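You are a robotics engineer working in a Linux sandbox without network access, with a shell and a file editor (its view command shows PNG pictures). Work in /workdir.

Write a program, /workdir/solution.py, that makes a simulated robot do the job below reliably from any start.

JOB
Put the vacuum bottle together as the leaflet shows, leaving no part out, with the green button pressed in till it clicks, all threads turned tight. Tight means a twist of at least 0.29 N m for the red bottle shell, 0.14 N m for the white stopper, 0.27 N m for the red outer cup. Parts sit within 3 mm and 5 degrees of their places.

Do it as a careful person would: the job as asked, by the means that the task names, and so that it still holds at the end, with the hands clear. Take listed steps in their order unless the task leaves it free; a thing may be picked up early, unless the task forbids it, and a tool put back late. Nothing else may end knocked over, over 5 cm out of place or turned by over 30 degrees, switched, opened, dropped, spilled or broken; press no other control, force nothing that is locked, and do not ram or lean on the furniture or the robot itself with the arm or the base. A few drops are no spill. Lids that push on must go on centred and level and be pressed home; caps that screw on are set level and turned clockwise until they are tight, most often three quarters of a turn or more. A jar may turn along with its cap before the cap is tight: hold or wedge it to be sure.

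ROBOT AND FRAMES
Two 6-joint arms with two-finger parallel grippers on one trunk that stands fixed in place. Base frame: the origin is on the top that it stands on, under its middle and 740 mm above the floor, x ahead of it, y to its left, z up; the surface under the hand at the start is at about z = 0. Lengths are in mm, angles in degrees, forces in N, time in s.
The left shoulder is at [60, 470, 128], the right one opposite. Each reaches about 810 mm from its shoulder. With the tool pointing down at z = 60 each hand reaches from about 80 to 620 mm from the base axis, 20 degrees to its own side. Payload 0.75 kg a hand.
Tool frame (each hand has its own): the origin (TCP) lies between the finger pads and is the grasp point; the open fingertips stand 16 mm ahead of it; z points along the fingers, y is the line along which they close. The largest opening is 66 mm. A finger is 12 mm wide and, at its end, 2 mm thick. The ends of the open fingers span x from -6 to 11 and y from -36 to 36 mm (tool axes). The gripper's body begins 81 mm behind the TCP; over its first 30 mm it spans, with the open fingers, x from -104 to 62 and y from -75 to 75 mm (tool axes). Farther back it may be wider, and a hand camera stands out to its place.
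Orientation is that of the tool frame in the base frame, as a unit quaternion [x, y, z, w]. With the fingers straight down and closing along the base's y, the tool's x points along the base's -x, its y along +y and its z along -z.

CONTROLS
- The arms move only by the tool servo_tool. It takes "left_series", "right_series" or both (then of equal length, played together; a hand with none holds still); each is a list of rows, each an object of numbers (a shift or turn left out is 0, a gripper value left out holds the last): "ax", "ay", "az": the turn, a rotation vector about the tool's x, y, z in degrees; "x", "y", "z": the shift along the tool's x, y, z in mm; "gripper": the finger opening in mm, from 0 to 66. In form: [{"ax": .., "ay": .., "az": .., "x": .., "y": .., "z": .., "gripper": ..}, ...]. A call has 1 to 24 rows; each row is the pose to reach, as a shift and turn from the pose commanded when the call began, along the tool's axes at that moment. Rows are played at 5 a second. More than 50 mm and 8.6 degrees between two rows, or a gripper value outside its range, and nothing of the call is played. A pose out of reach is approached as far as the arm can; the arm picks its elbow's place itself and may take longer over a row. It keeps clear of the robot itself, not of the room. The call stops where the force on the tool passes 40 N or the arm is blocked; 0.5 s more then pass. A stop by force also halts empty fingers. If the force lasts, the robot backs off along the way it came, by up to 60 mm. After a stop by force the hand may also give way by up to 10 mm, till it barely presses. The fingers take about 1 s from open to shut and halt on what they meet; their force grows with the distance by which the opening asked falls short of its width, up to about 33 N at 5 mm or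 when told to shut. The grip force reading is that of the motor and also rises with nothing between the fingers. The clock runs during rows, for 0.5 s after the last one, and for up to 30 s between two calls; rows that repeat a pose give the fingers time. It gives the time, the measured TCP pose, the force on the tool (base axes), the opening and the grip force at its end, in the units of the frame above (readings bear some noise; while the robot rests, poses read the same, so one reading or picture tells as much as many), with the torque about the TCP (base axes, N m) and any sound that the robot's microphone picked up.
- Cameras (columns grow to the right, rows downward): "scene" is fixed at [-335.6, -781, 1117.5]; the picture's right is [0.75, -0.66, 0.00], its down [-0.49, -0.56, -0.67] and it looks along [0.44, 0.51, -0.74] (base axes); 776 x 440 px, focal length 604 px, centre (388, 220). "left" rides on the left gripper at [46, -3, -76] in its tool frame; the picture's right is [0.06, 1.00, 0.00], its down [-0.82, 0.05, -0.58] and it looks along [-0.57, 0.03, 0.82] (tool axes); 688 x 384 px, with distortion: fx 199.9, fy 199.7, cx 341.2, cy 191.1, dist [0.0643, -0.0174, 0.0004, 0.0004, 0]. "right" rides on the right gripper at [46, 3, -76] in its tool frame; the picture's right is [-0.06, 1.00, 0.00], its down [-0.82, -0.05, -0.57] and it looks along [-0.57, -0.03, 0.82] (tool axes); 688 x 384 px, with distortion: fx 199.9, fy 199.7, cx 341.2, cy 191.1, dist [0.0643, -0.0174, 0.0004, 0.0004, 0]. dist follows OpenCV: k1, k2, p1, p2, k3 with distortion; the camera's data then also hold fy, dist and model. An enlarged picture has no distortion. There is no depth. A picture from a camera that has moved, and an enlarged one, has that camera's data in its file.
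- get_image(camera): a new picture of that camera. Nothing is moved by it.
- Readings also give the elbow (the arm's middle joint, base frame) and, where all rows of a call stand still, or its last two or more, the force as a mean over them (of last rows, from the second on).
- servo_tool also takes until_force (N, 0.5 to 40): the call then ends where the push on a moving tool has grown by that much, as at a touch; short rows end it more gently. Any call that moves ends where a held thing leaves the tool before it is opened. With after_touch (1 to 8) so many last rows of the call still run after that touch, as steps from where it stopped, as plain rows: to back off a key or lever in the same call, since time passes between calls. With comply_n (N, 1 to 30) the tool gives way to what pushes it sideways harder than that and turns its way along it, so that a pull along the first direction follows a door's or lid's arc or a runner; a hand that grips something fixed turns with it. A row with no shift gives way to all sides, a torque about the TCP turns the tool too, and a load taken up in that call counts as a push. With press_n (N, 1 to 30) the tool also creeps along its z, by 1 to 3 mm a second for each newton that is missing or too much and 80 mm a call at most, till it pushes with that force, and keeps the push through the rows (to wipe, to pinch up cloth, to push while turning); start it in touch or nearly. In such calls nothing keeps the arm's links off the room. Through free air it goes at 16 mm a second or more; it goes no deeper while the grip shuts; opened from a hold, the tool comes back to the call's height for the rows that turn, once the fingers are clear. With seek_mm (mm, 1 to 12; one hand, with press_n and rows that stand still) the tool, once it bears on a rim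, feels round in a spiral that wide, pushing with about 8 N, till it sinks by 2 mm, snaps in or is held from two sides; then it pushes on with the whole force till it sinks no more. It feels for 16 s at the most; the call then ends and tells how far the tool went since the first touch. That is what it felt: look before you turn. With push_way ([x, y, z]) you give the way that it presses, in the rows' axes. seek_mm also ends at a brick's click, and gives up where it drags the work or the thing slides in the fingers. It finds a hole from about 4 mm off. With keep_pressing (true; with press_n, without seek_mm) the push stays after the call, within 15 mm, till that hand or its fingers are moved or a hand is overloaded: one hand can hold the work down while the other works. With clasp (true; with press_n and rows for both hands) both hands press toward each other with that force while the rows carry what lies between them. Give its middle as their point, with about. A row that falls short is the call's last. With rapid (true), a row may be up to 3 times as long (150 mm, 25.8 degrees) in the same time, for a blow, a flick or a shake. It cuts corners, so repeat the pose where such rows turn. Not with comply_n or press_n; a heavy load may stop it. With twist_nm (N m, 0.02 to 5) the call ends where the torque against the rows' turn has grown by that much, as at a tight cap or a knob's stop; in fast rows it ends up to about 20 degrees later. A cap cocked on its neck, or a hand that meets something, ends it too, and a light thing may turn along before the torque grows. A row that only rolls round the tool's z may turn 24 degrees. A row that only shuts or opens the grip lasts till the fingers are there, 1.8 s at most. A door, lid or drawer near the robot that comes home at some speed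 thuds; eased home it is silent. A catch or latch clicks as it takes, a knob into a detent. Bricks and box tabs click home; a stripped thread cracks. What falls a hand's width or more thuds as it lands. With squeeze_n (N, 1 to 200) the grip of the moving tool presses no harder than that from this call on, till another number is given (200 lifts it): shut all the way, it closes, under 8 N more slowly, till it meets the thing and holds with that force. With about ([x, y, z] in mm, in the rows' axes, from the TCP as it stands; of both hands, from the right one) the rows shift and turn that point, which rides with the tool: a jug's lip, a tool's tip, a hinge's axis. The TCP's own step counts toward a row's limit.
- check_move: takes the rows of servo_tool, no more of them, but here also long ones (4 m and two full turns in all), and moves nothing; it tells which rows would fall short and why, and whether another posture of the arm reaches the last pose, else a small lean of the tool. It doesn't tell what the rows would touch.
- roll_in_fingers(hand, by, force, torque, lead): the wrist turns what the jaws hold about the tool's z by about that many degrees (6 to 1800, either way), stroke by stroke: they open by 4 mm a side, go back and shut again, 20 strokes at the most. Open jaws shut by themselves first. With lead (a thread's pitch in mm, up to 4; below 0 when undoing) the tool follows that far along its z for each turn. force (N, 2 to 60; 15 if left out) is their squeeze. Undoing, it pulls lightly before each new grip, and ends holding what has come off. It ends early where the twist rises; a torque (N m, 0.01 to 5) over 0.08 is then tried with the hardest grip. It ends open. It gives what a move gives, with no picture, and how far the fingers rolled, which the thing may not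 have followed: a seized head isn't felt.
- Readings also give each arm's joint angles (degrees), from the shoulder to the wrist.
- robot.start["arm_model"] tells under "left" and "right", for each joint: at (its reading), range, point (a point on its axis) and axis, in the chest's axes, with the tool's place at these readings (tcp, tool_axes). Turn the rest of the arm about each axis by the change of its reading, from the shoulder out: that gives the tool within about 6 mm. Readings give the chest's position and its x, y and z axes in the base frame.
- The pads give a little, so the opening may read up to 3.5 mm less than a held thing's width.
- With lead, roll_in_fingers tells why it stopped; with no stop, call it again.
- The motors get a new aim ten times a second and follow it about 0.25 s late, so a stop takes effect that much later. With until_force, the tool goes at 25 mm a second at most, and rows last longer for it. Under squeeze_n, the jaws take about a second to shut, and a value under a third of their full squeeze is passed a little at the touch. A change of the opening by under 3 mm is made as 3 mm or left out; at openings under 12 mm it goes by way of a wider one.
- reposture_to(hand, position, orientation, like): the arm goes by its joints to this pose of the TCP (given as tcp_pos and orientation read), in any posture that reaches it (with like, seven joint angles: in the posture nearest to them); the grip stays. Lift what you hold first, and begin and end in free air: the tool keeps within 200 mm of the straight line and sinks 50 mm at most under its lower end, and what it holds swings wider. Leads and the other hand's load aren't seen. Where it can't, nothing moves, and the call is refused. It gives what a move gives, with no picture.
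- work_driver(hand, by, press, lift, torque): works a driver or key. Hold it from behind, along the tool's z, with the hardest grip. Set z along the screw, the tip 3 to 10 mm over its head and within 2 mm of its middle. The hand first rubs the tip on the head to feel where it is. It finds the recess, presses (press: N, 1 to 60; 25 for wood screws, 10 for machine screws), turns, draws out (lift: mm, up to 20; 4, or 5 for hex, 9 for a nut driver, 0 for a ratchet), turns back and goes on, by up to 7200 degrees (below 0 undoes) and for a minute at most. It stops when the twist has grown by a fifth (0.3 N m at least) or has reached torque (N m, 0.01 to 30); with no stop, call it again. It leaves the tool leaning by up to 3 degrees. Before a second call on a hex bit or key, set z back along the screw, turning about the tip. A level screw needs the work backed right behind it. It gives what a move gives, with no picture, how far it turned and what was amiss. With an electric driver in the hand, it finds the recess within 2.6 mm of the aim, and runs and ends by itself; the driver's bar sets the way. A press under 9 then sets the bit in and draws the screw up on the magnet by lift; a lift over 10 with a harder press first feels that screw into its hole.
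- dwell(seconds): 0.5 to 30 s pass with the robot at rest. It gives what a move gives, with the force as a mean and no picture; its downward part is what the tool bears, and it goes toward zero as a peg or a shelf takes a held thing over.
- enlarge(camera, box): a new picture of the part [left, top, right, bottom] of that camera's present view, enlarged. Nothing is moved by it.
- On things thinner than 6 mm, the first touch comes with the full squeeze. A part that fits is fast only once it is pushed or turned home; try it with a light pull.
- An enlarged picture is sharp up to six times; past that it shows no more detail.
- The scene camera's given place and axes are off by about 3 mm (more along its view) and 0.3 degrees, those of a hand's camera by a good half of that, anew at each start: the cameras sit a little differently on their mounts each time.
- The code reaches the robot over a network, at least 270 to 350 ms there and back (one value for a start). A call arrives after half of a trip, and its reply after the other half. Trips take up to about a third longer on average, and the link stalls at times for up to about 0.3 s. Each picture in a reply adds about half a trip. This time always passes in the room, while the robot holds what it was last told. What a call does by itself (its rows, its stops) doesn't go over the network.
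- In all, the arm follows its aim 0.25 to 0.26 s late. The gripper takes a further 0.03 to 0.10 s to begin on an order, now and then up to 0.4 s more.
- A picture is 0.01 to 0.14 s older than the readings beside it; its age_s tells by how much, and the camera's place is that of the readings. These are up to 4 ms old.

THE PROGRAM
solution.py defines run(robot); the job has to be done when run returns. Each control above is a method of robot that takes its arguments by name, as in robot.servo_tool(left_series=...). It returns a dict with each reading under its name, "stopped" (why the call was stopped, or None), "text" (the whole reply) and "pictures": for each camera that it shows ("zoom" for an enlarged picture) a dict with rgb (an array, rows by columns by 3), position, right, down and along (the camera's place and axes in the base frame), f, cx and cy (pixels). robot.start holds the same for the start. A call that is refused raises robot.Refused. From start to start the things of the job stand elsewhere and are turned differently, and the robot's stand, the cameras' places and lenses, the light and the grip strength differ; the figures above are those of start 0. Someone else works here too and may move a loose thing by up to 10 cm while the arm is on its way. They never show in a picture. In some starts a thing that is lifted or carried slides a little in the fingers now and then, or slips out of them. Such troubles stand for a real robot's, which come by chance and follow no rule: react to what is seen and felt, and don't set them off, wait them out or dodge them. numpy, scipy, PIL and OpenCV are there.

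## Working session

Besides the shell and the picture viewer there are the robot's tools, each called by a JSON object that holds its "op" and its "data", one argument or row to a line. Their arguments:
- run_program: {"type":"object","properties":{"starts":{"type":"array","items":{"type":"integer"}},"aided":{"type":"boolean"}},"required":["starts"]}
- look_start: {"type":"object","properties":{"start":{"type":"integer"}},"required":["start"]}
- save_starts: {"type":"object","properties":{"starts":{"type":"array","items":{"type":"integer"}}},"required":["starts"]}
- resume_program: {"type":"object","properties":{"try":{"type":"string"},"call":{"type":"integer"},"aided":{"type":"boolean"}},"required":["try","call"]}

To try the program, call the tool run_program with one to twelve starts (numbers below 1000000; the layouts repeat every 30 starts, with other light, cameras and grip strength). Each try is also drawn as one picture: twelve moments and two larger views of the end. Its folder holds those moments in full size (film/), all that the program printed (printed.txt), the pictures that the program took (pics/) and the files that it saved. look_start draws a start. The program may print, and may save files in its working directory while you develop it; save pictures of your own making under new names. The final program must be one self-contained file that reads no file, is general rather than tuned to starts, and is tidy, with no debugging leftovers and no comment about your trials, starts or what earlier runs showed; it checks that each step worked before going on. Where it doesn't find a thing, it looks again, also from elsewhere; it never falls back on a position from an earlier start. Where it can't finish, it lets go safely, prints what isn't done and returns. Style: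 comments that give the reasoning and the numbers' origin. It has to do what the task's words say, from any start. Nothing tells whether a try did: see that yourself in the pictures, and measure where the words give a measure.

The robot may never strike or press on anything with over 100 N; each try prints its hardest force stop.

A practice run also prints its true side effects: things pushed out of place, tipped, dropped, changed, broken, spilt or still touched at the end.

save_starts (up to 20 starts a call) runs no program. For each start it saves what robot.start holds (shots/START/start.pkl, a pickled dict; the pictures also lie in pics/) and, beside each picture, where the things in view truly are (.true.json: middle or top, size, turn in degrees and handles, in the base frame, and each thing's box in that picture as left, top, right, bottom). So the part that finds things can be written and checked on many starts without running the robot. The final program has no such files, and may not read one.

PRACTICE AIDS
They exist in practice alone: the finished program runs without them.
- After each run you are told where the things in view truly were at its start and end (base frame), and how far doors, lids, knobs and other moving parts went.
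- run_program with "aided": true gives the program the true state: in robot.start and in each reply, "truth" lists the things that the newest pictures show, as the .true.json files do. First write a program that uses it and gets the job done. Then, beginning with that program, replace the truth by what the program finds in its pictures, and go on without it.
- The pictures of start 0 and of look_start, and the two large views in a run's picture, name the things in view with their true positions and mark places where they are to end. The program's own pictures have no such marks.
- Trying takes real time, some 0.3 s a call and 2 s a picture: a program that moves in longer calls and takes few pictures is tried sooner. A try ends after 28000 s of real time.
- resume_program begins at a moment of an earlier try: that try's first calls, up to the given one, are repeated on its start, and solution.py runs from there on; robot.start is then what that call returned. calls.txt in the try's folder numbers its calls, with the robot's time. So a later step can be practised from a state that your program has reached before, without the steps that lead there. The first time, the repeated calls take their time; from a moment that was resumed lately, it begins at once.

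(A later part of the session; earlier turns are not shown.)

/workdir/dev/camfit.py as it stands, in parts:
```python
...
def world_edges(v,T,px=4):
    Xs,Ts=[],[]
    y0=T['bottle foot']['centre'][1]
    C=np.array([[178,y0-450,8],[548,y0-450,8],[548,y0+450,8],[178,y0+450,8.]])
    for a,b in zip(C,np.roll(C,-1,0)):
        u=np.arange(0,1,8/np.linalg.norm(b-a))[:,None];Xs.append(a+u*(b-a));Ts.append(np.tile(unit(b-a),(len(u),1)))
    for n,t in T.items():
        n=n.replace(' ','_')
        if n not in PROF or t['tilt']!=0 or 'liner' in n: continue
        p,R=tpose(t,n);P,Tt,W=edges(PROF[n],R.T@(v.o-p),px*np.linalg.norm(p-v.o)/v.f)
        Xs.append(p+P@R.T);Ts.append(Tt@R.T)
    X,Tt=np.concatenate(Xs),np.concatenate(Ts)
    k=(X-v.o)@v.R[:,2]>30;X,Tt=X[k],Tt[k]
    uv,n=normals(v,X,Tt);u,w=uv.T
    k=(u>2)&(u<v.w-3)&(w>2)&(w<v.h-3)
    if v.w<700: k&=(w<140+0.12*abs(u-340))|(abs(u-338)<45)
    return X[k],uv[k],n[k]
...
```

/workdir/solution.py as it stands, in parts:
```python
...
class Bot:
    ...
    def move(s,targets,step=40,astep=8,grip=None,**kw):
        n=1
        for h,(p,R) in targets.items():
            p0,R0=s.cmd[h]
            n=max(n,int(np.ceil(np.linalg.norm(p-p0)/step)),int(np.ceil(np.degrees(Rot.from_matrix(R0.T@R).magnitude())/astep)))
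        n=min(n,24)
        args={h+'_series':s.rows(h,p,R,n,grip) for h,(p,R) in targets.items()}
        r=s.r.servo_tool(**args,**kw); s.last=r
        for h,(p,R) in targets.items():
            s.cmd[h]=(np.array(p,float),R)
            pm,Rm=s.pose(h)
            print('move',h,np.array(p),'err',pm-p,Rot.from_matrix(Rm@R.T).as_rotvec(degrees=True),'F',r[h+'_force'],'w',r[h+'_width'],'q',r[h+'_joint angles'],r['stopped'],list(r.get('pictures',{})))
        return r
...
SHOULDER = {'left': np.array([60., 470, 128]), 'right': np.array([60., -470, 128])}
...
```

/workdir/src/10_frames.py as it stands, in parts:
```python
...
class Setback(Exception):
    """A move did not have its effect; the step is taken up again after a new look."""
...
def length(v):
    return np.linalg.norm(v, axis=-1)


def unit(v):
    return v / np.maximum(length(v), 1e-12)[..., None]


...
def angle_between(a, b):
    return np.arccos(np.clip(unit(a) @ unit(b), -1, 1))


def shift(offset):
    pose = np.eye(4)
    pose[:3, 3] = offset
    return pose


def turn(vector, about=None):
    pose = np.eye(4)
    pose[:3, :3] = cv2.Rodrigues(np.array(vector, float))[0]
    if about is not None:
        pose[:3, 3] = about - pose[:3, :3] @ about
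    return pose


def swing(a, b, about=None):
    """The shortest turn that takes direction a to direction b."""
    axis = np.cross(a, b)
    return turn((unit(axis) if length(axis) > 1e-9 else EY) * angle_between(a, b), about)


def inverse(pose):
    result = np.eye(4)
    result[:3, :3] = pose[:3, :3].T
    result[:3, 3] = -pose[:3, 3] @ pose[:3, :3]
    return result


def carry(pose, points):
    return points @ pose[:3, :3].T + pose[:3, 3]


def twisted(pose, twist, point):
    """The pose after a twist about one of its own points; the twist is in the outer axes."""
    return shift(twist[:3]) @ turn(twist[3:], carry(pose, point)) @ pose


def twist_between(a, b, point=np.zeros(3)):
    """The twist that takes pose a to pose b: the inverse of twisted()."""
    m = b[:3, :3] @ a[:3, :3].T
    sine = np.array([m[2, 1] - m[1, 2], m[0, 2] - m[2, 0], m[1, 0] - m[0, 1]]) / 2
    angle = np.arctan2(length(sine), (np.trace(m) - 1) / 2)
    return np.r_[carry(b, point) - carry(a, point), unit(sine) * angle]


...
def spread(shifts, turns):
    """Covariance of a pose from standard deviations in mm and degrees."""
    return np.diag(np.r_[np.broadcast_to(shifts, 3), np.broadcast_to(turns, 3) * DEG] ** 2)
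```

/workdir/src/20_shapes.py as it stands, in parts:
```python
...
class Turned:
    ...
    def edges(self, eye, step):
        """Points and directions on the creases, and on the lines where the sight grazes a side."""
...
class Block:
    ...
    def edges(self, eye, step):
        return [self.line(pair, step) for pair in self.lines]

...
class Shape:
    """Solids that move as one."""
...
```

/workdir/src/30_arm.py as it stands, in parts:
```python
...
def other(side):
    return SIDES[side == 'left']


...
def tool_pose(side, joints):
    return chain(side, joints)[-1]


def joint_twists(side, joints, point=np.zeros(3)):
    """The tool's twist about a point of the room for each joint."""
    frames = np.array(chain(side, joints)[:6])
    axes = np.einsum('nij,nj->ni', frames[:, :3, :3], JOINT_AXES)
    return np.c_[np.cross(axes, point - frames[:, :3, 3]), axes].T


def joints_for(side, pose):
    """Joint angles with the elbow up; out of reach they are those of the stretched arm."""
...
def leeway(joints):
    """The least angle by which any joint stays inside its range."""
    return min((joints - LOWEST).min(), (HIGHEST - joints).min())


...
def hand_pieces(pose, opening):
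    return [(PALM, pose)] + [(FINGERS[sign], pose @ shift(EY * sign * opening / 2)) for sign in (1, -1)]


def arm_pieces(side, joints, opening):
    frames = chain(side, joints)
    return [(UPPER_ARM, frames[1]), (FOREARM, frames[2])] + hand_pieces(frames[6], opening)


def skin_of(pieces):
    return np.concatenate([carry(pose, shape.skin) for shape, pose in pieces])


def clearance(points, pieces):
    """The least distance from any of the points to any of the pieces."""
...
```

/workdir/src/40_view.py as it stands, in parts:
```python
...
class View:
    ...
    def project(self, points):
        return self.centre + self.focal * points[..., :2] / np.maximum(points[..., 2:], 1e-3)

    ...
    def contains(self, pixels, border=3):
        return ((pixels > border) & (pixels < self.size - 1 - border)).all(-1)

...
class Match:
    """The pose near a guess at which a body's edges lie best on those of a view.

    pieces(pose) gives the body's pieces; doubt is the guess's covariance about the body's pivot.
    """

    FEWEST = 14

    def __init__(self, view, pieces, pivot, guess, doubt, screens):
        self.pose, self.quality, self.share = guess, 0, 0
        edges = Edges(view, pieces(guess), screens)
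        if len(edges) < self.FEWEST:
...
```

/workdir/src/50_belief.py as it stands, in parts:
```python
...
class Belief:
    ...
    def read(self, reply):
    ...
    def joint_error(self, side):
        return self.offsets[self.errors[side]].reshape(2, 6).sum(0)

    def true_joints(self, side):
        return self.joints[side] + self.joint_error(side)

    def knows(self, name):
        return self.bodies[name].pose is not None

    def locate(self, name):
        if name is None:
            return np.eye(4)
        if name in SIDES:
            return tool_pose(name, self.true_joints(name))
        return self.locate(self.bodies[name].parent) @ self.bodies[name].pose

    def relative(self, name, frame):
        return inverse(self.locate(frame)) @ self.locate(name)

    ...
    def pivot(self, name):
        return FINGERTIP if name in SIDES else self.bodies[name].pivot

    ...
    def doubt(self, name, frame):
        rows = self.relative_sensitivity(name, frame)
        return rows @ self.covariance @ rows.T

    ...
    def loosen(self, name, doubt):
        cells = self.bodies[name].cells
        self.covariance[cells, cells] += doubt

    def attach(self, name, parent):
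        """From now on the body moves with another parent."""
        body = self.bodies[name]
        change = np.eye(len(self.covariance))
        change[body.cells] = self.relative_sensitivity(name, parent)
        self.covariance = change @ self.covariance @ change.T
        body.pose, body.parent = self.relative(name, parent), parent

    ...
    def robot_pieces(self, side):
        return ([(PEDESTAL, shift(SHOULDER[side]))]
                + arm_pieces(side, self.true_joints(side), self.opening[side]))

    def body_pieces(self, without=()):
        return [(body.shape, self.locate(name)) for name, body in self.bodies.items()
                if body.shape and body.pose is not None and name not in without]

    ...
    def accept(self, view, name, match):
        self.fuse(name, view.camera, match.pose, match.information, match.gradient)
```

```bash
cd /workdir/src && cat > 60_motion.py <<'E'
# ---------------------------------------------------------------------------------------------
# Moving the arms. Goals are true poses; the believed joint errors and the friction are made up for.

class Arms:
    # A joint only starts to move once its command leads it by this much (friction over stiffness).
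    PLAY = np.array([0.30, 0.60, 0.50, 0.15, 0.16, 0.32]) * DEG
    STIFFNESS = np.array([60, 200, 170, 15, 30, 9]) * 1e3  # N mm per radian
    ROW_SHIFT, ROW_TURN, ROWS = 36, 7 * DEG, 24  # within what servo_tool allows

    def __init__(self, robot, belief):
        self.robot, self.belief = robot, belief
        self.reply = robot.start
        self.aim = dict(belief.joints)  # the last command
        self.bias = {side: np.zeros(6) for side in SIDES}  # the middle of the play

    def call(self, control, **arguments):
        self.reply = getattr(self.robot, control)(**arguments)
        self.belief.read(self.reply)
        return self.reply

    def anchor(self, side):
        """Rows count from the last command, which is unknown at first: this gives an absolute one."""
        pose = tool_pose(side, self.belief.joints[side])
        vector = cv2.Rodrigues(pose[:3, :3])[0].ravel()
        quaternion = np.r_[unit(vector) * np.sin(length(vector) / 2), np.cos(length(vector) / 2)]
        self.aim[side] = self.belief.joints[side]
        try:
            self.call('reposture_to', hand=side, position=pose[:3, 3].tolist(), orientation=quaternion.tolist(),
                      like=self.reply[side + '_joint angles'])
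        except self.robot.Refused:
            pass  # the reading is within the play of the command, and the bias takes that up

    def between(self, side, start, end, pace=1.0):
        """Evenly spaced joint angles after start and up to end, close enough to be rows."""
        for count in itertools.count(1):
            steps = np.linspace(start, end, count + 1)
            poses = [tool_pose(side, joints) for joints in steps]
            twists = np.array([twist_between(a, b) for a, b in zip(poses, poses[1:])])
            if (length(twists[:, :3]).max() <= pace * self.ROW_SHIFT and abs(end - start).max() <= count * 10 * DEG
                    and length(twists[:, 3:]).max() <= pace * self.ROW_TURN):
                return list(steps[1:])

    def send(self, side, aims, opening=None, **options):
        """Commands joint angles, one row each. Returns why the robot stopped short, or None."""
        aims = [step for a, b in zip([self.aim[side]] + aims, aims) for step in self.between(side, a, b, 1.15)]
        size = -(-len(aims) // -(-len(aims) // (self.ROWS - 3)))
        for first in range(0, len(aims), size):
            back = inverse(tool_pose(side, self.aim[side]))
            rows = []
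            for self.aim[side] in aims[first:first + size]:
                twist = twist_between(np.eye(4), back @ tool_pose(side, self.aim[side])) / np.repeat([1, DEG], 3)
                rows.append(dict(zip(('x', 'y', 'z', 'ax', 'ay', 'az'), twist.tolist())))
                if opening is not None:
                    rows[-1]['gripper'] = float(opening)
            stopped = self.call('servo_tool', **{side + '_series': rows}, **options)['stopped']
            if stopped:
                self.aim[side] = self.belief.joints[side]  # as the robot does after a stop
                return stopped
        return None

    def follow(self, side, path, force=0, free=True, **options):
        """Takes an arm through true joint angles; a downward force builds up on the way."""
        error, last = self.belief.joint_error(side), self.belief.joints[side]
        start, lead, aims = last, np.zeros(6), []
        for joints, push in zip(path, np.broadcast_to(force, len(path))):
            goal = joints - error
            moving = abs(goal - last) > 0.1 * DEG
            lead, last = np.where(moving, np.sign(goal - last), lead), np.where(moving, goal, last)
            give = -push * joint_twists(side, joints, carry(tool_pose(side, joints), FINGERTIP))[2] / self.STIFFNESS
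            lead = np.where(abs(give) > 0.2 * DEG, np.where(moving, lead, np.sign(give)), lead)
            aims.append(goal + self.bias[side] + lead * self.PLAY + give)
        stopped = self.send(side, aims + aims[-1:], **options)
        if free and not stopped:  # joints that were sliding show where the middle of their play lies
            now = self.belief.joints[side]
            sliding = abs(now - start) > 0.3 * DEG
            self.bias[side] += np.clip(0.6 * (goal - now) * sliding, -0.4 * DEG, 0.4 * DEG)
        return stopped

    def travel(self, side, stations, pace=1.0, **options):
        stations = [self.belief.true_joints(side)] + list(stations)
        path = [step for a, b in zip(stations, stations[1:]) for step in self.between(side, a, b, pace)]
        if self.follow(side, path, **options):
            raise Setback('the arm was stopped on its way')

    def straight(self, side, goal, step=12, start=None):
        """The joint angles along a straight line of the fingertips."""
        start = self.belief.locate(side) if start is None else start
        twist = twist_between(start, goal, FINGERTIP)
        count = int(max(length(twist[:3]) / step, length(twist[3:]) / (4 * DEG))) + 1
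        path = [joints_for(side, twisted(start, twist * (i + 1) / count, FINGERTIP)) for i in range(count)]
        if min(map(leeway, path)) < -5 * DEG:
            raise Setback('the hand cannot reach that far')
        return path

    def line(self, side, goal, step=12, **options):
        if self.follow(side, self.straight(side, goal, step), **options):
            raise Setback('the hand was stopped')

    def settle(self, side, goal, point=FINGERTIP, tolerance=0.5):
        """Brings a point of the hand to its goal in free air. The big joints stick and slip by a
        millimetre's worth, so the last bit is left to the wrist."""
        for _ in range(5):
            joints, pose = self.belief.true_joints(side), self.belief.locate(side)
            miss = twist_between(pose, goal, point)
            if length(miss[:2]) < tolerance and abs(miss[2]) < 2 and length(miss[3:]) < 0.9 * DEG:
                break
            change = joints_for(side, goal) - joints
            if abs(change).max() > 2 * DEG:
                self.line(side, goal)
                continue
            change[:3] *= abs(change[:3]) > 0.25 * DEG
            rows = joint_twists(side, joints, carry(pose, point))
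            scale = np.array([0.3, 0.3, 2, 0.6 * DEG, 0.6 * DEG, 1 * DEG])
            change[3:] = np.linalg.lstsq(rows[:, 3:] / scale[:, None], (miss - rows[:, :3] @ change[:3]) / scale)[0]
            self.follow(side, [joints + change])

    def grip(self, side, opening, **options):
        """Moves the fingers alone; they take a second for their whole way."""
        self.send(side, [self.aim[side]] * 6, opening, **options)
E
cat > 65_plan.py <<'E'
# ---------------------------------------------------------------------------------------------
# Choosing grasps and ways.

class Grip:
    """Where the fingertips close on a part: a point of the part, and the width there."""

    def __init__(self, point, width, spare, cost=0.0, round_axis=True):
        self.point, self.width, self.cost = np.array(point, float), width, cost
        self.opening = min(FULL_OPENING, width + spare)
        self.round_axis = round_axis  # the grip may be turned about the part's axis


GRIPS = {
    'foot': [Grip((0, 34.7, 15), 9.6, 16)],
    'cushion': [Grip((0, 0, 17), 58, 8), Grip((0, 24.8, 17.5), 8.4, 14, 2)],
    'liner': [Grip((0, 0, 128), 32, 22)],
    'gasket': [Grip((0, 0, 5), 42, 16)],
    'shell': [Grip((0, 0, 145), 50.4, 16)],
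    'bumper': [Grip((0, 46, 24), 4, 16)],
    'ring': [Grip((45, 0, 4.5), 32, 12, round_axis=False)],
    'strainer': [Grip((0, 0, 38.5), 32, 16)],
    'stopper': [Grip((0, 0, 14), 40, 16)],
    'button': [Grip((0, 0, 9.5), 18, 14)],
    'inner cup': [Grip((0, 0, 26), 48, 16)],
    'outer cup': [Grip((0, 0, 38), 59, 8)],
}
PAD = np.array([2, 0, 13])  # the point of the tool that goes to a grip's point
BACK_OFF = 45  # the hand waits this far back from a grasp
GROUND = [(Shape(box((-900, 900), (-1200, 1200), (-50, 0)), step=900), np.eye(4))]


def grasp_pose(grip, tilt, azimuth):
    """The hand in the part's frame: from above, leaning by tilt about its closing line."""
    return turn(EZ * azimuth) @ shift(grip.point) @ turn(EY * (np.pi + tilt)) @ shift(-PAD)


def strain(joints):
    """How awkward a posture is: a stretched elbow or wrist makes small moves coarse."""
    if leeway(joints) < 0:
        return np.inf
    return (3 * max(0, 1 - (joints[2] - LOWEST[2]) / (35 * DEG)) ** 2
            + 3 * max(0, 1 - leeway(joints) / (15 * DEG)) ** 2 + 0.2 * joints[3] ** 2 + 0.1 * joints[5] ** 2)


class Planner:
    def __init__(self, belief):
        self.belief = belief
        self.random = np.random.default_rng(0)

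    def obstacles(self, side, without=(), with_other_arm=True):
        """All but the table and the board."""
        board = self.belief.locate('board')
        pieces = [(shape, board) for shape in (LEAFLET, CLOTH, WALL)] + [(MAST, np.eye(4))]
        pieces += self.belief.body_pieces(['board', *without])
        pieces += self.belief.robot_pieces(other(side))[:None if with_other_arm else 1]
        return pieces

    def floor(self):
        return GROUND + [(BOARD, self.belief.locate('board'))]

    def gap(self, side, joints, opening, pieces, load=None):
        """The least distance of an arm, and of the points it carries, from the pieces and its own pedestal."""
        arm = arm_pieces(side, joints, opening)
        points = skin_of(arm[1:])
        if load is not None:
            points = np.r_[points, carry(arm[2][1], load)]
        return min(clearance(np.r_[skin_of(arm[:1]), points], pieces),
                   clearance(points, [(PEDESTAL, shift(SHOULDER[side]))]))

    def station_cost(self, side, poses, opening, name, part_pose):
        """The cost of a hand's standing at a part (the first pose) and coming by the other poses."""
        postures = [joints_for(side, pose) for pose in poses]
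        hand = hand_pieces(poses[0], opening)
        if (clearance(skin_of(hand[1:]), self.floor()) < 0.3 or clearance(skin_of(hand[:1]), self.floor()) < 8
                or clearance(skin_of(hand[:1]), [(PARTS[name], part_pose)]) < 5):
            return np.inf
        on_stack = [n for n in PARTS if n == 'foot' or self.belief.bodies[n].parent == 'foot']
        placing = length(part_pose[:2, 3] - self.belief.locate('foot')[:2, 3]) < 5
        pieces = self.obstacles(side, [name] + (on_stack if placing else []), False)
        gap = min(self.gap(side, joints, opening, pieces) for joints in postures)
        if placing:
            stack = [(PARTS[n], self.belief.locate(n)) for n in on_stack if n != name]
            if clearance(skin_of(hand[1:]), stack) < 0.3:
                return np.inf
            gap = min(gap, clearance(skin_of(hand[:1]), stack))
        return np.inf if gap < 2 else 30 / gap - 0.4

    def best_station(self, side, name, grip, tilt, part_pose, rise, sense=None):
        """The cheapest azimuth of a grasp on a part that lies at part_pose: (cost, hand in the part's frame)."""
        options = []
        for azimuth in np.arange(0, 360, 15) * DEG if grip.round_axis else [0]:
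            grasp = grasp_pose(grip, tilt, azimuth)
            if sense:
                grasp = grasp @ shift(PAD) @ turn(EZ * np.pi) @ shift(-PAD)
            pose = part_pose @ grasp
            poses = [pose, pose @ shift(-EZ * BACK_OFF), shift(EZ * rise) @ pose]
            postures = np.array([joints_for(side, p) for p in poses])
            if np.ptp(postures, axis=0).max() < 70 * DEG:
                # A closing line that is not level would put one finger under the part.
                options.append((max(map(strain, postures)) + 20 * pose[2, 1] ** 2, grasp, poses))
        best = (np.inf, None)
        for cost, grasp, poses in sorted(options, key=lambda option: option[0]):
            if cost >= best[0]:
                break
            cost += self.station_cost(side, poses, grip.opening, name, part_pose)
            if cost < best[0]:
                best = (cost, grasp)
        return best

    def route(self, side, goal, opening, held=None):
        """Stations in joint space that lead to the goal with room to spare."""
        start = self.belief.true_joints(side)
        pieces = self.obstacles(side, [held]) + self.floor()
        load = carry(self.belief.relative(held, side), PARTS[held].skin[::3]) if held else None
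        ends = [(carry(tool_pose(side, joints), FINGERTIP), self.gap(side, joints, opening, pieces, load))
                for joints in (start, goal)]
        known = {}

        def free(a, b):
            key = (a.tobytes(), b.tobytes())
            if key not in known:
                count = int(abs(b - a) @ [550, 550, 450, 250, 300, 110] / 35) + 2
                known[key] = all(roomy(joints) for joints in self.random.permutation(np.linspace(a, b, count + 1)[1:]))
            return known[key]

        def roomy(joints):  # 25 mm, but near the ends no more than they have
            tip = carry(tool_pose(side, joints), FINGERTIP)
            needed = min([25] + [gap - 1.5 + 0.1 * length(tip - end) for end, gap in ends])
            return self.gap(side, joints, opening, pieces, load) > needed

        def drawn_in(joints, angle):
            return np.clip(joints + angle * DEG * np.array([0, -1, 0.3, 0, 0.7, 0]), LOWEST, HIGHEST)

        lifts = sorted(itertools.product((0, 12, 25, 45), repeat=2), key=sum)
        tries = [[drawn_in(start, a), drawn_in(goal, b)] for a, b in lifts]
        for _ in range(60):
            a, b = lifts[self.random.integers(len(lifts))]
            middle = drawn_in((start + goal) / 2 + self.random.normal(size=6) * 25 * DEG, 35)
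            tries.append([drawn_in(start, a), middle, drawn_in(goal, b)])
        for stations in tries:
            stations = [start] + stations + [goal]
            legs = [(a, b) for a, b in zip(stations, stations[1:]) if length(a - b) > 1e-6]
            if all(free(a, b) for a, b in legs):
                return [b for _, b in legs] or [goal]
        return None
E
cat > 70_eyes.py <<'E'
# ---------------------------------------------------------------------------------------------
# Looking.

class Eyes:
    def __init__(self, arms, belief):
        self.arms, self.belief = arms, belief
        self.lenses = {camera: View(camera + ' camera', picture)
                       for camera, picture in arms.robot.start['pictures'].items()}

    def picture(self, camera, points=None, magnify=6):
        """A picture without distortion that frames some points of the room, or the whole view."""
        lens = self.lenses[camera]
        middle, half = lens.size / 2, lens.size / 2
        if points is not None:
            pixels = np.clip(lens.project(carry(inverse(self.belief.locate(lens.camera)), points)), 0, lens.size)
            half = half * np.clip(((np.ptp(pixels, axis=0) * 1.1 + 14) / lens.size).max(), 1 / magnify, 1)
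            middle = np.clip((pixels.min(0) + pixels.max(0)) / 2, half, lens.size - half)
        frame = np.round(np.r_[middle - half, middle + half]).astype(int).tolist()
        return View(lens.camera, self.arms.call('enlarge', camera=camera, box=frame)['pictures']['zoom'])

    def skin(self, *names):
        return skin_of([(PARTS[name], self.belief.locate(name)) for name in names])

    def trusted(self, view, name, match):
        return match.quality > 0.5 and match.surprise < 6

    def update(self, view, first=()):
        """Fits all that should show in a view, the large things first. Returns the fits that were taken in."""
        belief = self.belief
        into = inverse(belief.locate(view.camera))
        sizes = {}
        for name in PARTS:
            if belief.knows(name):
                centre = carry(into, belief.centre(name))
                if view.contains(view.project(centre), -view.focal * PARTS[name].reach / length(centre)):
                    sizes[name] = PARTS[name].reach / length(centre) + 10 * (name in first)
        names = [side for side in SIDES if view.camera == side + ' camera'] + ['board']
        taken = {}
        for name in names + sorted(sizes, key=sizes.get, reverse=True):
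            match = belief.match(view, name)
            if self.trusted(view, name, match):
                belief.accept(view, name, match)
                taken[name] = match
        return taken

    def look(self, camera, points=None, magnify=6):
        return self.update(self.picture(camera, points, magnify))
E
mkdir -p ../dev && cat > ../dev/hooks.py <<'E'
# ======================= development hooks =======================
import pickle, time, json, base64, zlib
np.set_printoptions(precision=2, suppress=True, linewidth=220)
TRUE_NAMES = dict(zip(PARTS, ['bottle foot','orange cushion','bottle liner','white gasket','red bottle shell','grey bumper ring','yellow carrying ring','tea strainer','white stopper','green pouring button','cream inner cup','red outer cup']))
class Dev:
    f = None; calls = 0; data = []; truth = {}; fresh = {}; t = 0; marks = []; snap = True
def log(*a):
    if Dev.f is None: Dev.f = open('log.txt', 'w', buffering=1)
    print(f'[{Dev.calls} {Dev.t:.0f}s]', *[f'{x:.2f}' if isinstance(x, float) else x for x in a], file=Dev.f)
def _wrap(cls, name):
    def deco(fn):
        old = getattr(cls, name)
        setattr(cls, name, lambda self, *a, **k: fn(old, self, *a, **k))
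    return deco
@_wrap(Arms, 'call')
def _(old, self, control, **k):
    try: r = old(self, control, **k)
    except Exception as e:
        Dev.calls += 1; log('REFUSED', control, e); raise
    Dev.calls += 1; Dev.t = r['time']
    if 'truth' in r and r.get('pictures'):
        Dev.fresh = {t['name']: t for t in r['truth']}; Dev.truth.update(Dev.fresh)
    Dev.data.append(dict(n=Dev.calls, control=control, args=k, aim=dict(self.aim), q=dict(self.belief.joints), err=self.belief.offsets.copy(),
                         r={a: b for a, b in r.items() if a != 'pictures'}))
    extra = [l for l in r['text'].split('\n') if not l.startswith(('left', 'right', 'chest', 'time')) and l.strip()]
    if control != 'enlarge':
        side = k.get('hand') or ('left' if 'left_series' in k else 'right')
        log('  .', control[:5], side[0], len(k.get(side + '_series', [])), 'tcp', self.belief.locate(side)[:3, 3].round(1), 'lag', (self.aim[side] - self.belief.joints[side]) / DEG,
            'F', r[side + '_force'], 'M', r[side + '_wrist_torque'], 'w', r[side + '_width'], r[side + '_finger_force'], r['stopped'] or '', ' | '.join(extra)[:400])
    return r
def true_error(belief, name):
    t = Dev.fresh.get(TRUE_NAMES.get(name))
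    if not t or not belief.knows(name): return ''
    T = belief.locate(name); c = carry(T, PARTS[name].middle if name == 'ring' else PARTS[name].centre)
    return f"err{(c - t['centre']).round(1)} tilt {angle_between(T[:3, 2], EZ) / DEG:.1f}/{t['tilt']}"
@_wrap(Belief, 'match')
def _(old, self, view, name, *a, **k):
    m = old(self, view, name, *a, **k); m.name = name; m.taken = False
    if m.quality:
        m.jump = twist_between(self.relative(name, view.camera), m.pose, self.pivot(name)); Dev.marks.append(m)
    return m
@_wrap(Belief, 'accept')
def _(old, self, view, name, m):
    m.taken = True; old(self, view, name, m)
def draw(view, marks, path):
    im = np.ascontiguousarray(cv2.resize((255 * (view.rgb / 255.) ** .75).astype(np.uint8), None, fx=1.25, fy=1.25, interpolation=cv2.INTER_CUBIC)[..., ::-1])
    for m in marks:
        for u, s in zip(view.project(m.edges.points), m.support):
            cv2.circle(im, tuple((((u + .5) * 1.25 - .5) * 16).astype(int)), 13, ((255, 255, 0) if s > .4 else (255, 90, 0)) if m.taken else (255, 0, 255), -1, cv2.LINE_AA, 4)
    cv2.putText(im, path.split('.')[0], (4, 16), 0, .55, (0, 255, 255), 1, cv2.LINE_AA)
    cv2.imwrite(path, im, [cv2.IMWRITE_JPEG_QUALITY, 88])
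def state_of(b):
    return dict(offsets=b.offsets.copy(), covariance=b.covariance.copy(), joints=dict(b.joints), opening=dict(b.opening), bodies={n: (o.parent, o.pose) for n, o in b.bodies.items()})
def restore(b, s):
    b.offsets, b.covariance, b.joints, b.opening = s['offsets'].copy(), s['covariance'].copy(), dict(s['joints']), dict(s['opening'])
    for n, (p, T) in s['bodies'].items(): b.bodies[n].parent, b.bodies[n].pose = p, T
@_wrap(Eyes, 'update')
def _(old, self, view, *a, **k):
    Dev.marks = []
    if Dev.snap: pickle.dump(dict(state=state_of(self.belief), camera=view.camera, truth=Dev.fresh), open(f's{Dev.calls:03d}.pkl', 'wb'))
    out = old(self, view, *a, **k)
    log('LOOK', view.camera, f'f{view.focal:.0f}')
    for m in Dev.marks:
        log('     ', '+' if m.taken else '-', f'{m.name:10s} q{m.quality:.2f} vis{m.share:.2f} n{len(m.edges)} sur{m.surprise:.1f} jump', m.jump[:3].round(1), (m.jump[3:] / DEG).round(1), true_error(self.belief, m.name))
    for side in SIDES:
        if view.camera.startswith(side): log('      joints', self.belief.offsets[self.belief.errors[side]] / DEG)
    draw(view, Dev.marks, f'v{Dev.calls:03d}.jpg')
    return out
def true_pose(name):
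    t = Dev.truth[TRUE_NAMES[name]]; P = PARTS[name]
    T = turn(EZ * t['yaw'] * DEG) @ turn(EY * (t['tilt'] * DEG if t['tilt'] in (90, 180) else 0))
    return shift(np.array(t['centre'])) @ T @ shift(-(P.middle if name == 'ring' else P.centre))
_run = run
def run(robot):
    if 'truth' in robot.start: Dev.truth = {t['name']: t for t in robot.start['truth']}
    t0 = time.process_time()
    try: _run(robot)
    except Exception:
        import traceback; log(traceback.format_exc()); print(traceback.format_exc()[-600:])
    finally:
        log('END cpu', time.process_time() - t0); pickle.dump(Dev.data, open('data.pkl', 'wb'))
E
cat > ../dev/build.py <<'E'
"""build.py [final | extra files...]: joins src/*.py (and the dev hooks) into solution.py"""
import sys, glob
parts = [open(f).read().strip('\n') for f in sorted(glob.glob('/workdir/src/*.py'))]
if sys.argv[1:] != ['final']:
    parts += [open(f).read() for f in sys.argv[1:] if 'late' not in f] + [open('/workdir/dev/hooks.py').read()] + [open(f).read() for f in sys.argv[1:] if 'late' in f]
text = '\n\n\n'.join(parts) + '\n'
compile(text, 'solution.py', 'exec')
open('/workdir/solution.py', 'w').write(text)
print(text.count('\n'), 'lines')
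E
python3 - <<'E'
import pickle,numpy as np
for h in('left','right'):
    A=np.array([np.r_[(r:=pickle.load(open(f'/workdir/shots/{s}/start.pkl','rb')))[h+'_elbow'],r[h+'_tcp_pos'],r[h+'_joint angles']] for s in range(30)]);print(A.min(0),A.max(0))
E
```

```text
[ 7.380e+01  2.512e+02  2.849e+02  2.769e+02  2.850e+01  2.162e+02
  1.850e+01 -8.500e+00  0.000e+00  1.540e+01 -1.000e-01  9.190e+01
  1.840e+01] [2.050e+02 4.650e+02 4.339e+02 4.268e+02 3.742e+02 3.013e+02 6.070e+01
 4.790e+01 0.000e+00 8.940e+01 1.000e-01 1.172e+02 6.020e+01]
[ 8.310e+01 -5.110e+02  3.051e+02  2.663e+02 -6.796e+02  2.157e+02
 -3.510e+01 -5.700e+00  0.000e+00  2.480e+01 -1.000e-01  9.150e+01
 -3.490e+01] [ 1.798e+02 -2.451e+02  4.319e+02  3.650e+02  2.200e+00  3.440e+02
  6.430e+01  4.350e+01  0.000e+00  8.170e+01  2.000e-01  1.133e+02
  6.370e+01]
```

```bash
cd /workdir; wc -l src/*.py dev/hooks.py dev/build.py; tail -5 src/70_eyes.py
```

```text
   93 src/10_frames.py
  197 src/20_shapes.py
   95 src/30_arm.py
  166 src/40_view.py
  181 src/50_belief.py
  119 src/60_motion.py
  145 src/65_plan.py
   47 src/70_eyes.py
   81 dev/hooks.py
    9 dev/build.py
 1133 total
                taken[name] = match
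        return taken

    def look(self, camera, points=None, magnify=6):
        return self.update(self.picture(camera, points, magnify))
```

```bash
cd /workdir/src && python3 - <<'E'
s=open('65_plan.py').read()
a=s.index('def grasp_pose');b=s.index('def strain')
s=s[:a]+'''def grasp_pose(grip, tilt, reverse=False):
    """The hand in the part's frame: from above, leaning by tilt about its closing line."""
    return shift(grip.point) @ turn(EY * (np.pi + tilt)) @ turn(EZ * np.pi * reverse) @ shift(-PAD)


'''+s[b:]
a=s.index('    def best_station');b=s.index('        best = (np.inf, None)')
s=s[:a]+'''    def best_station(self, side, name, base, opening, part_pose, rise, azimuths):
        """The cheapest way to turn a grasp about the axis of a part that is at part_pose and is
        lifted or lowered by rise: (cost, hand in the part's frame)."""
        options = []
        for azimuth in azimuths:
            grasp = turn(EZ * azimuth) @ base
            pose = part_pose @ grasp
            poses = [pose, pose @ shift(-EZ * BACK_OFF), shift(EZ * rise) @ pose]
            postures = np.array([joints_for(side, p) for p in poses])
            if np.ptp(postures, axis=0).max() < 70 * DEG:
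                # A closing line that is not level would put one finger under the part.
                options.append((max(map(strain, postures)) + 20 * pose[2, 1] ** 2, grasp, poses))
'''+s[b:]
s=s.replace("self.station_cost(side, poses, grip.opening, name, part_pose)","self.station_cost(side, poses, opening, name, part_pose)")
s=s.replace("PAD = np.array([2, 0, 13])","ALL_ROUND = np.arange(0, 360, 15) * DEG\nPAD = np.array([1, 0, 13])")
open('65_plan.py','w').write(s)
E
cat > 80_job.py <<'E'
# ---------------------------------------------------------------------------------------------
# The job.

PARKED = {'left': np.array([-5, -35, 120, 0, 85, 0]) * DEG, 'right': np.array([-40, -35, 120, 0, 85, 0]) * DEG}
TIGHT = {'shell': 0.29, 'stopper': 0.14, 'outer cup': 0.27}


class Job:
    def __init__(self, robot):
        self.belief = Belief(robot.start)
        self.arms = Arms(robot, self.belief)
        self.eyes = Eyes(self.arms, self.belief)
        self.planner = Planner(self.belief)
        self.stack = ['foot']

    def go(self, side, joints, opening=None, held=None):
        stations = self.planner.route(side, joints, opening or self.belief.opening[side], held)
        if stations is None:
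            raise Setback('no free way')
        self.arms.travel(side, stations, 0.8 if held else 1, opening=opening)

    def park(self, side):
        if abs(self.belief.true_joints(side) - PARKED[side]).max() > 8 * DEG:
            self.go(side, PARKED[side])

    def seat(self, name):
        """Where a part belongs; the ring's eye points to the right, as in the leaflet's top view."""
        return shift(self.belief.locate('foot')[:3, 3] + EZ * PARTS[name].seat) @ turn(-EZ * np.pi / 2)

    def entry(self, name):
        """How far above its seat a part meets the top of the stack."""
        return max(PARTS[n].seat + PARTS[n].height for n in self.stack) - PARTS[name].seat

    def release_height(self, name):
        return 108 if name == 'bumper' else 0

    def plan(self, name):
        best = (np.inf,)
        source = self.belief.locate(name)
        target = shift(EZ * self.release_height(name)) @ self.seat(name)
        rise = self.entry(name) - self.release_height(name) + 20
        for side, grip, tilt in itertools.product(SIDES, GRIPS[name], (0, 15, -15, 30, -30, 45, -45, 60, -60, 75, -75, 90, -90)):
            for reverse in (False,) if grip.round_axis and not grip.point[1] else (False, True):
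                cost = grip.cost + (tilt / 30) ** 2 + 2 * (name in TIGHT and tilt != 0)
                base = grasp_pose(grip, tilt * DEG, reverse)
                azimuths = ALL_ROUND if grip.round_axis else [0]
                if cost < best[0]:
                    more, grasp = self.planner.best_station(side, name, base, grip.opening, source, 40, azimuths)
                    cost += more
                if cost < best[0]:
                    cost += self.planner.best_station(side, name, base, grip.width + 6, target, rise, azimuths)[0]
                if cost < best[0]:
                    best = (cost, side, grip, grasp, tilt)
        log('PLAN', name, best[0], best[1:2], best[4:])
        return best

    def pick(self, name, side, grip, grasp, squeeze=20):
        belief, arms = self.belief, self.arms
        self.park(other(side))
        self.go(side, joints_for(side, belief.locate(name) @ grasp @ shift(-EZ * BACK_OFF)), grip.opening)
        self.eyes.look(side)
        depth = max(0, 16 - carry(inverse(grasp), PARTS[name].skin)[:, 2].min())
        near = shift(-EZ * min(BACK_OFF, depth + 6))
        arms.line(side, belief.locate(name) @ grasp @ near)
        if name not in self.eyes.look(side, np.r_[self.eyes.skin(name), carry(belief.locate(side), FINGERTIP[None])], 2):
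            raise Setback('not seen')
        arms.settle(side, belief.locate(name) @ grasp @ near, tolerance=0.7)
        arms.line(side, belief.locate(name) @ grasp, 8)
        arms.settle(side, belief.locate(name) @ grasp, tolerance=1)
        arms.grip(side, 0, squeeze_n=squeeze)
        belief.attach(name, side)
        belief.loosen(name, spread(1.5, 2))
        arms.line(side, shift(EZ * 40) @ belief.locate(side))
        self.eyes.look(side, self.eyes.skin(name), 2)

    def aligned(self, side, name, target, hand=None):
        """The hand's pose, near its present one, that puts the held part on the target's axis."""
        hand = self.belief.locate(side) if hand is None else hand
        part = hand @ self.belief.relative(name, side)
        if name == 'ring':
            return target @ inverse(part) @ hand
        return shift(target[:3, 3] - part[:3, 3]) @ swing(part[:3, 2], target[:3, 2], part[:3, 3]) @ hand

    def hover(self, name, side, grip):
        belief, arms = self.belief, self.arms
        base = inverse(belief.relative(name, side))
        target = shift(EZ * self.release_height(name)) @ self.seat(name)
        rise = self.entry(name) - self.release_height(name) + 20
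        cost, grasp = self.planner.best_station(side, name, base, grip.width + 6, target, rise, ALL_ROUND if grip.round_axis else [0])
        log('HOVER', name, cost)
        self.go(side, joints_for(side, shift(EZ * rise) @ target @ grasp), held=name)
        belief.loosen(name, spread(1, 1.5))
        self.eyes.look(side)
        self.eyes.look('scene', self.eyes.skin(name, *self.stack))
        for _ in range(3):
            goal = self.aligned(side, name, shift(EZ * (self.entry(name) + 5)) @ self.seat(name))
            point = belief.relative(name, side)[:3, 3]
            miss = twist_between(belief.locate(side), goal, point)
            log('MISS', miss[:3], miss[3:] / DEG, 'sd', np.sqrt(np.diag(belief.doubt(name, 'foot')))[:3])
            arms.settle(side, goal, point)
            if length(miss[:2]) < 0.8 and abs(miss[2]) < 3:
                break
            self.eyes.look(side, self.eyes.skin(name, *self.stack), 2)

    def height(self, name):
        return self.belief.locate(name)[2, 3] - self.seat(name)[2, 3]

    def lower(self, name, side, height, force=0):
        goal = self.aligned(side, name, shift(EZ * height) @ self.seat(name))
        path = self.arms.straight(side, goal, 4)
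        path += path[-1:] * 2
        self.arms.follow(side, path, np.r_[np.zeros(len(path) - 2), force / 2, force], free=False)
        log('LOWER', name, 'to', float(height), 'F', force, 'got', self.belief.locate(name)[:3, 3] - self.seat(name)[:3, 3])
        return self.height(name)

    def let_go(self, name, side, grip):
        belief = self.belief
        self.arms.follow(side, [belief.true_joints(side)], free=False)
        self.arms.grip(side, min(FULL_OPENING, grip.width + 8))
        belief.attach(name, 'foot')
        belief.loosen(name, spread(1.5, 2))
        belief.loosen('foot', spread((2, 2, 0), 0))
        self.arms.line(side, belief.locate(side) @ shift(-EZ * BACK_OFF))
        self.stack.append(name)

    def install(self, name):
        _, side, grip, grasp, _ = self.plan(name)
        self.pick(name, side, grip, grasp)
        self.hover(name, side, grip)
        self.lower(name, side, max(0, self.entry(name) - 6))
        self.lower(name, side, self.release_height(name), 5)
        self.let_go(name, side, grip)
        self.eyes.look(side, self.eyes.skin(*self.stack), 2)
        self.eyes.look('scene', self.eyes.skin(*self.stack))


def run(robot):
    job = Job(robot)
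    experiment(job)
E
cat > ../dev/seed.py <<'E'
def seed(job):
    b = job.belief
    for side in SIDES: job.arms.anchor(side)
    c = Dev.truth['bottle work board']['centre']
    b.put('board', shift([c[0], c[1], 0]), spread((1, 1, .2), (.02, .02, .1)))
    for side in SIDES: job.arms.travel(side, [PARKED[side]])
    job.eyes.look('scene')
    for name in PARTS:
        t = Dev.truth.get(TRUE_NAMES[name])
        if t: b.put(name, true_pose(name), spread((2, 2, .6), (.3, .3, 2) if t['tilt'] in (0, 90, 180) else 12))
    b.put('foot', true_pose('foot'), spread((2, 2, .2), .05))
    for dy in (-290, 0, 290):
        job.eyes.look('scene', np.array([[x, c[1] + dy + y, 30] for x in (200, 540) for y in (-150, 150)]))
E
cat > ../dev/x1.py <<'E'
def experiment(job):
    seed(job)
    for name in ('cushion', 'liner', 'gasket'): job.install(name)
E
cd ..; python3 dev/build.py dev/seed.py dev/x1.py; cat > dev/lay.py <<'E'
import json,sys
for s in map(int,sys.argv[1:]):
    T={}
    for c in('scene','left','right'):
        j=json.load(open(f'/workdir/shots/{s%30}/pics/000_{c}.true.json'))
        for t in (j if isinstance(j,list) else j.get('things',j)): T[t['name']]=t
    print(s,' '.join(f"{n.split()[-1] if 'ring' not in n.split()[-1] and 'cup' not in n else n.split()[1]}({t['centre'][0]:.0f},{t['centre'][1]:.0f},{t['centre'][2]:.0f}"+(f" t{t['tilt']} y{t['yaw']:.0f}" if t['tilt'] or 'carry' in n else '')+")" for n,t in T.items() if n not in('leaflet','yellow teacloth','bottle work board')))
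E
python3 dev/lay.py 1 7 12 25
```

```text
1304 lines
1 cushion(189,-129,20) liner(318,-160,81) gasket(210,-365,14) bumper(421,-239,23) carrying(501,332,12 t0 y-22) strainer(508,15,30) inner(443,119,30) shell(398,210,94) stopper(134,305,15) button(277,-378,15) outer(515,-450,39 t15 y11) foot(308,10,18)
7 cushion(208,52,20) liner(318,-110,81) gasket(230,-268,14) bumper(464,-214,23) carrying(433,446,12 t0 y-175) strainer(489,149,30) inner(426,43,30) shell(343,223,51 t90 y-5) stopper(210,342,23) button(309,-335,15) outer(531,-359,41) foot(308,60,18)
12 cushion(157,207,17 t10 y-172) liner(318,-110,81) gasket(162,-203,10 t13 y-14) bumper(430,-217,23) carrying(487,375,12 t0 y78) strainer(487,-15,30) inner(508,238,30) shell(402,200,51 t90 y7) stopper(194,337,23) button(298,-325,15) outer(368,-338,41) foot(308,60,18)
25 cushion(221,133,20) liner(466,-214,81) gasket(221,-307,14) bumper(371,-324,23) carrying(387,347,12 t0 y121) strainer(402,-88,30) inner(442,64,30) shell(398,160,94) stopper(77,234,15) button(294,-318,15) outer(513,-473,41) foot(308,-40,18)
```

{"op": "run_program", "data": {
  "starts": [12],
  "aided": true
}}

```text
start 12: the program ran to its end; ended at 13 s after 6 calls; force stops 0; side effects: none; picture: runs/010_start12/film.png
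truly, at the start (base frame, mm): orange cushion middle [157.0, 207.0, 17.0], turned -172.0 degrees; bottle liner middle [318.0, -110.0, 81.0], turned -90.0 degrees; white gasket middle [162.0, -203.0, 10.0], turned -14.0 degrees; grey bumper ring middle [430.0, -217.0, 23.0], turned -4.0 degrees; yellow carrying ring middle [487.0, 375.0, 12.0], turned 78.0 degrees; tea strainer middle [487.0, -15.0, 30.0], turned 163.0 degrees; cream inner cup middle [508.0, 238.0, 30.0], turned -100.0 degrees; red bottle shell middle [402.0, 200.0, 51.0], turned 7.0 degrees; white stopper middle [194.0, 337.0, 23.0], turned -14.0 degrees; green pouring button middle [298.0, -325.0, 15.0], turned -90.0 degrees; red outer cup middle [368.0, -338.0, 41.0], turned 177.0 degrees; bottle foot middle [308.0, 60.0, 18.0], turned -90.0 degrees; bottle work board middle [363.0, 60.0, 10.0], turned -90.0 degrees; leaflet middle [656.0, 60.0, 133.0], turned -90.0 degrees
truly, at the end (base frame, mm): orange cushion middle [157.0, 207.0, 17.0], turned -172.0 degrees; bottle liner middle [318.0, -110.0, 81.0], turned -90.0 degrees; white gasket middle [162.0, -203.0, 10.0], turned -14.0 degrees; grey bumper ring middle [430.0, -217.0, 23.0], turned -4.0 degrees; yellow carrying ring middle [487.0, 375.0, 12.0], turned 78.0 degrees; tea strainer middle [487.0, -15.0, 30.0], turned 163.0 degrees; cream inner cup middle [508.0, 238.0, 30.0], turned -100.0 degrees; red bottle shell middle [402.0, 200.0, 51.0], turned 7.0 degrees; white stopper middle [194.0, 337.0, 23.0], turned -14.0 degrees; green pouring button middle [298.0, -325.0, 15.0], turned -90.0 degrees; red outer cup middle [368.0, -338.0, 41.0], turned 177.0 degrees; yellow teacloth middle [307.0, -504.0, 26.0], its own corners [[310.0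, -473.0, 1.0], [400.0, -546.0, 1.0], [336.0, -447.0, 1.0], [192.0, -516.0, 1.0]], 17% lying open
"solution.py", line 1235, in <lambda>
    setattr(cls, name, lambda self, *a, **k: fn(old, self, *a, **k))
                                             ~~^^^^^^^^^^^^^^^^^^^^
  File "solution.py", line 1239, in _
    try: r = old(self, control, **k)
             ~~~^^^^^^^^^^^^^^^^^^^^
  File "solution.py", line 760, in call
    self.belief.read(self.reply)
    ~~~~~~~~~~~~~~~~^^^^^^^^^^^^
  File "solution.py", line 600, in read
    joints = np.delete(reply[side + '_joint angles'], 2) * READING_SIGN[side] * DEG
                       ~~~~~^^^^^^^^^^^^^^^^^^^^^^^^
KeyError: 'left_joint angles'
```

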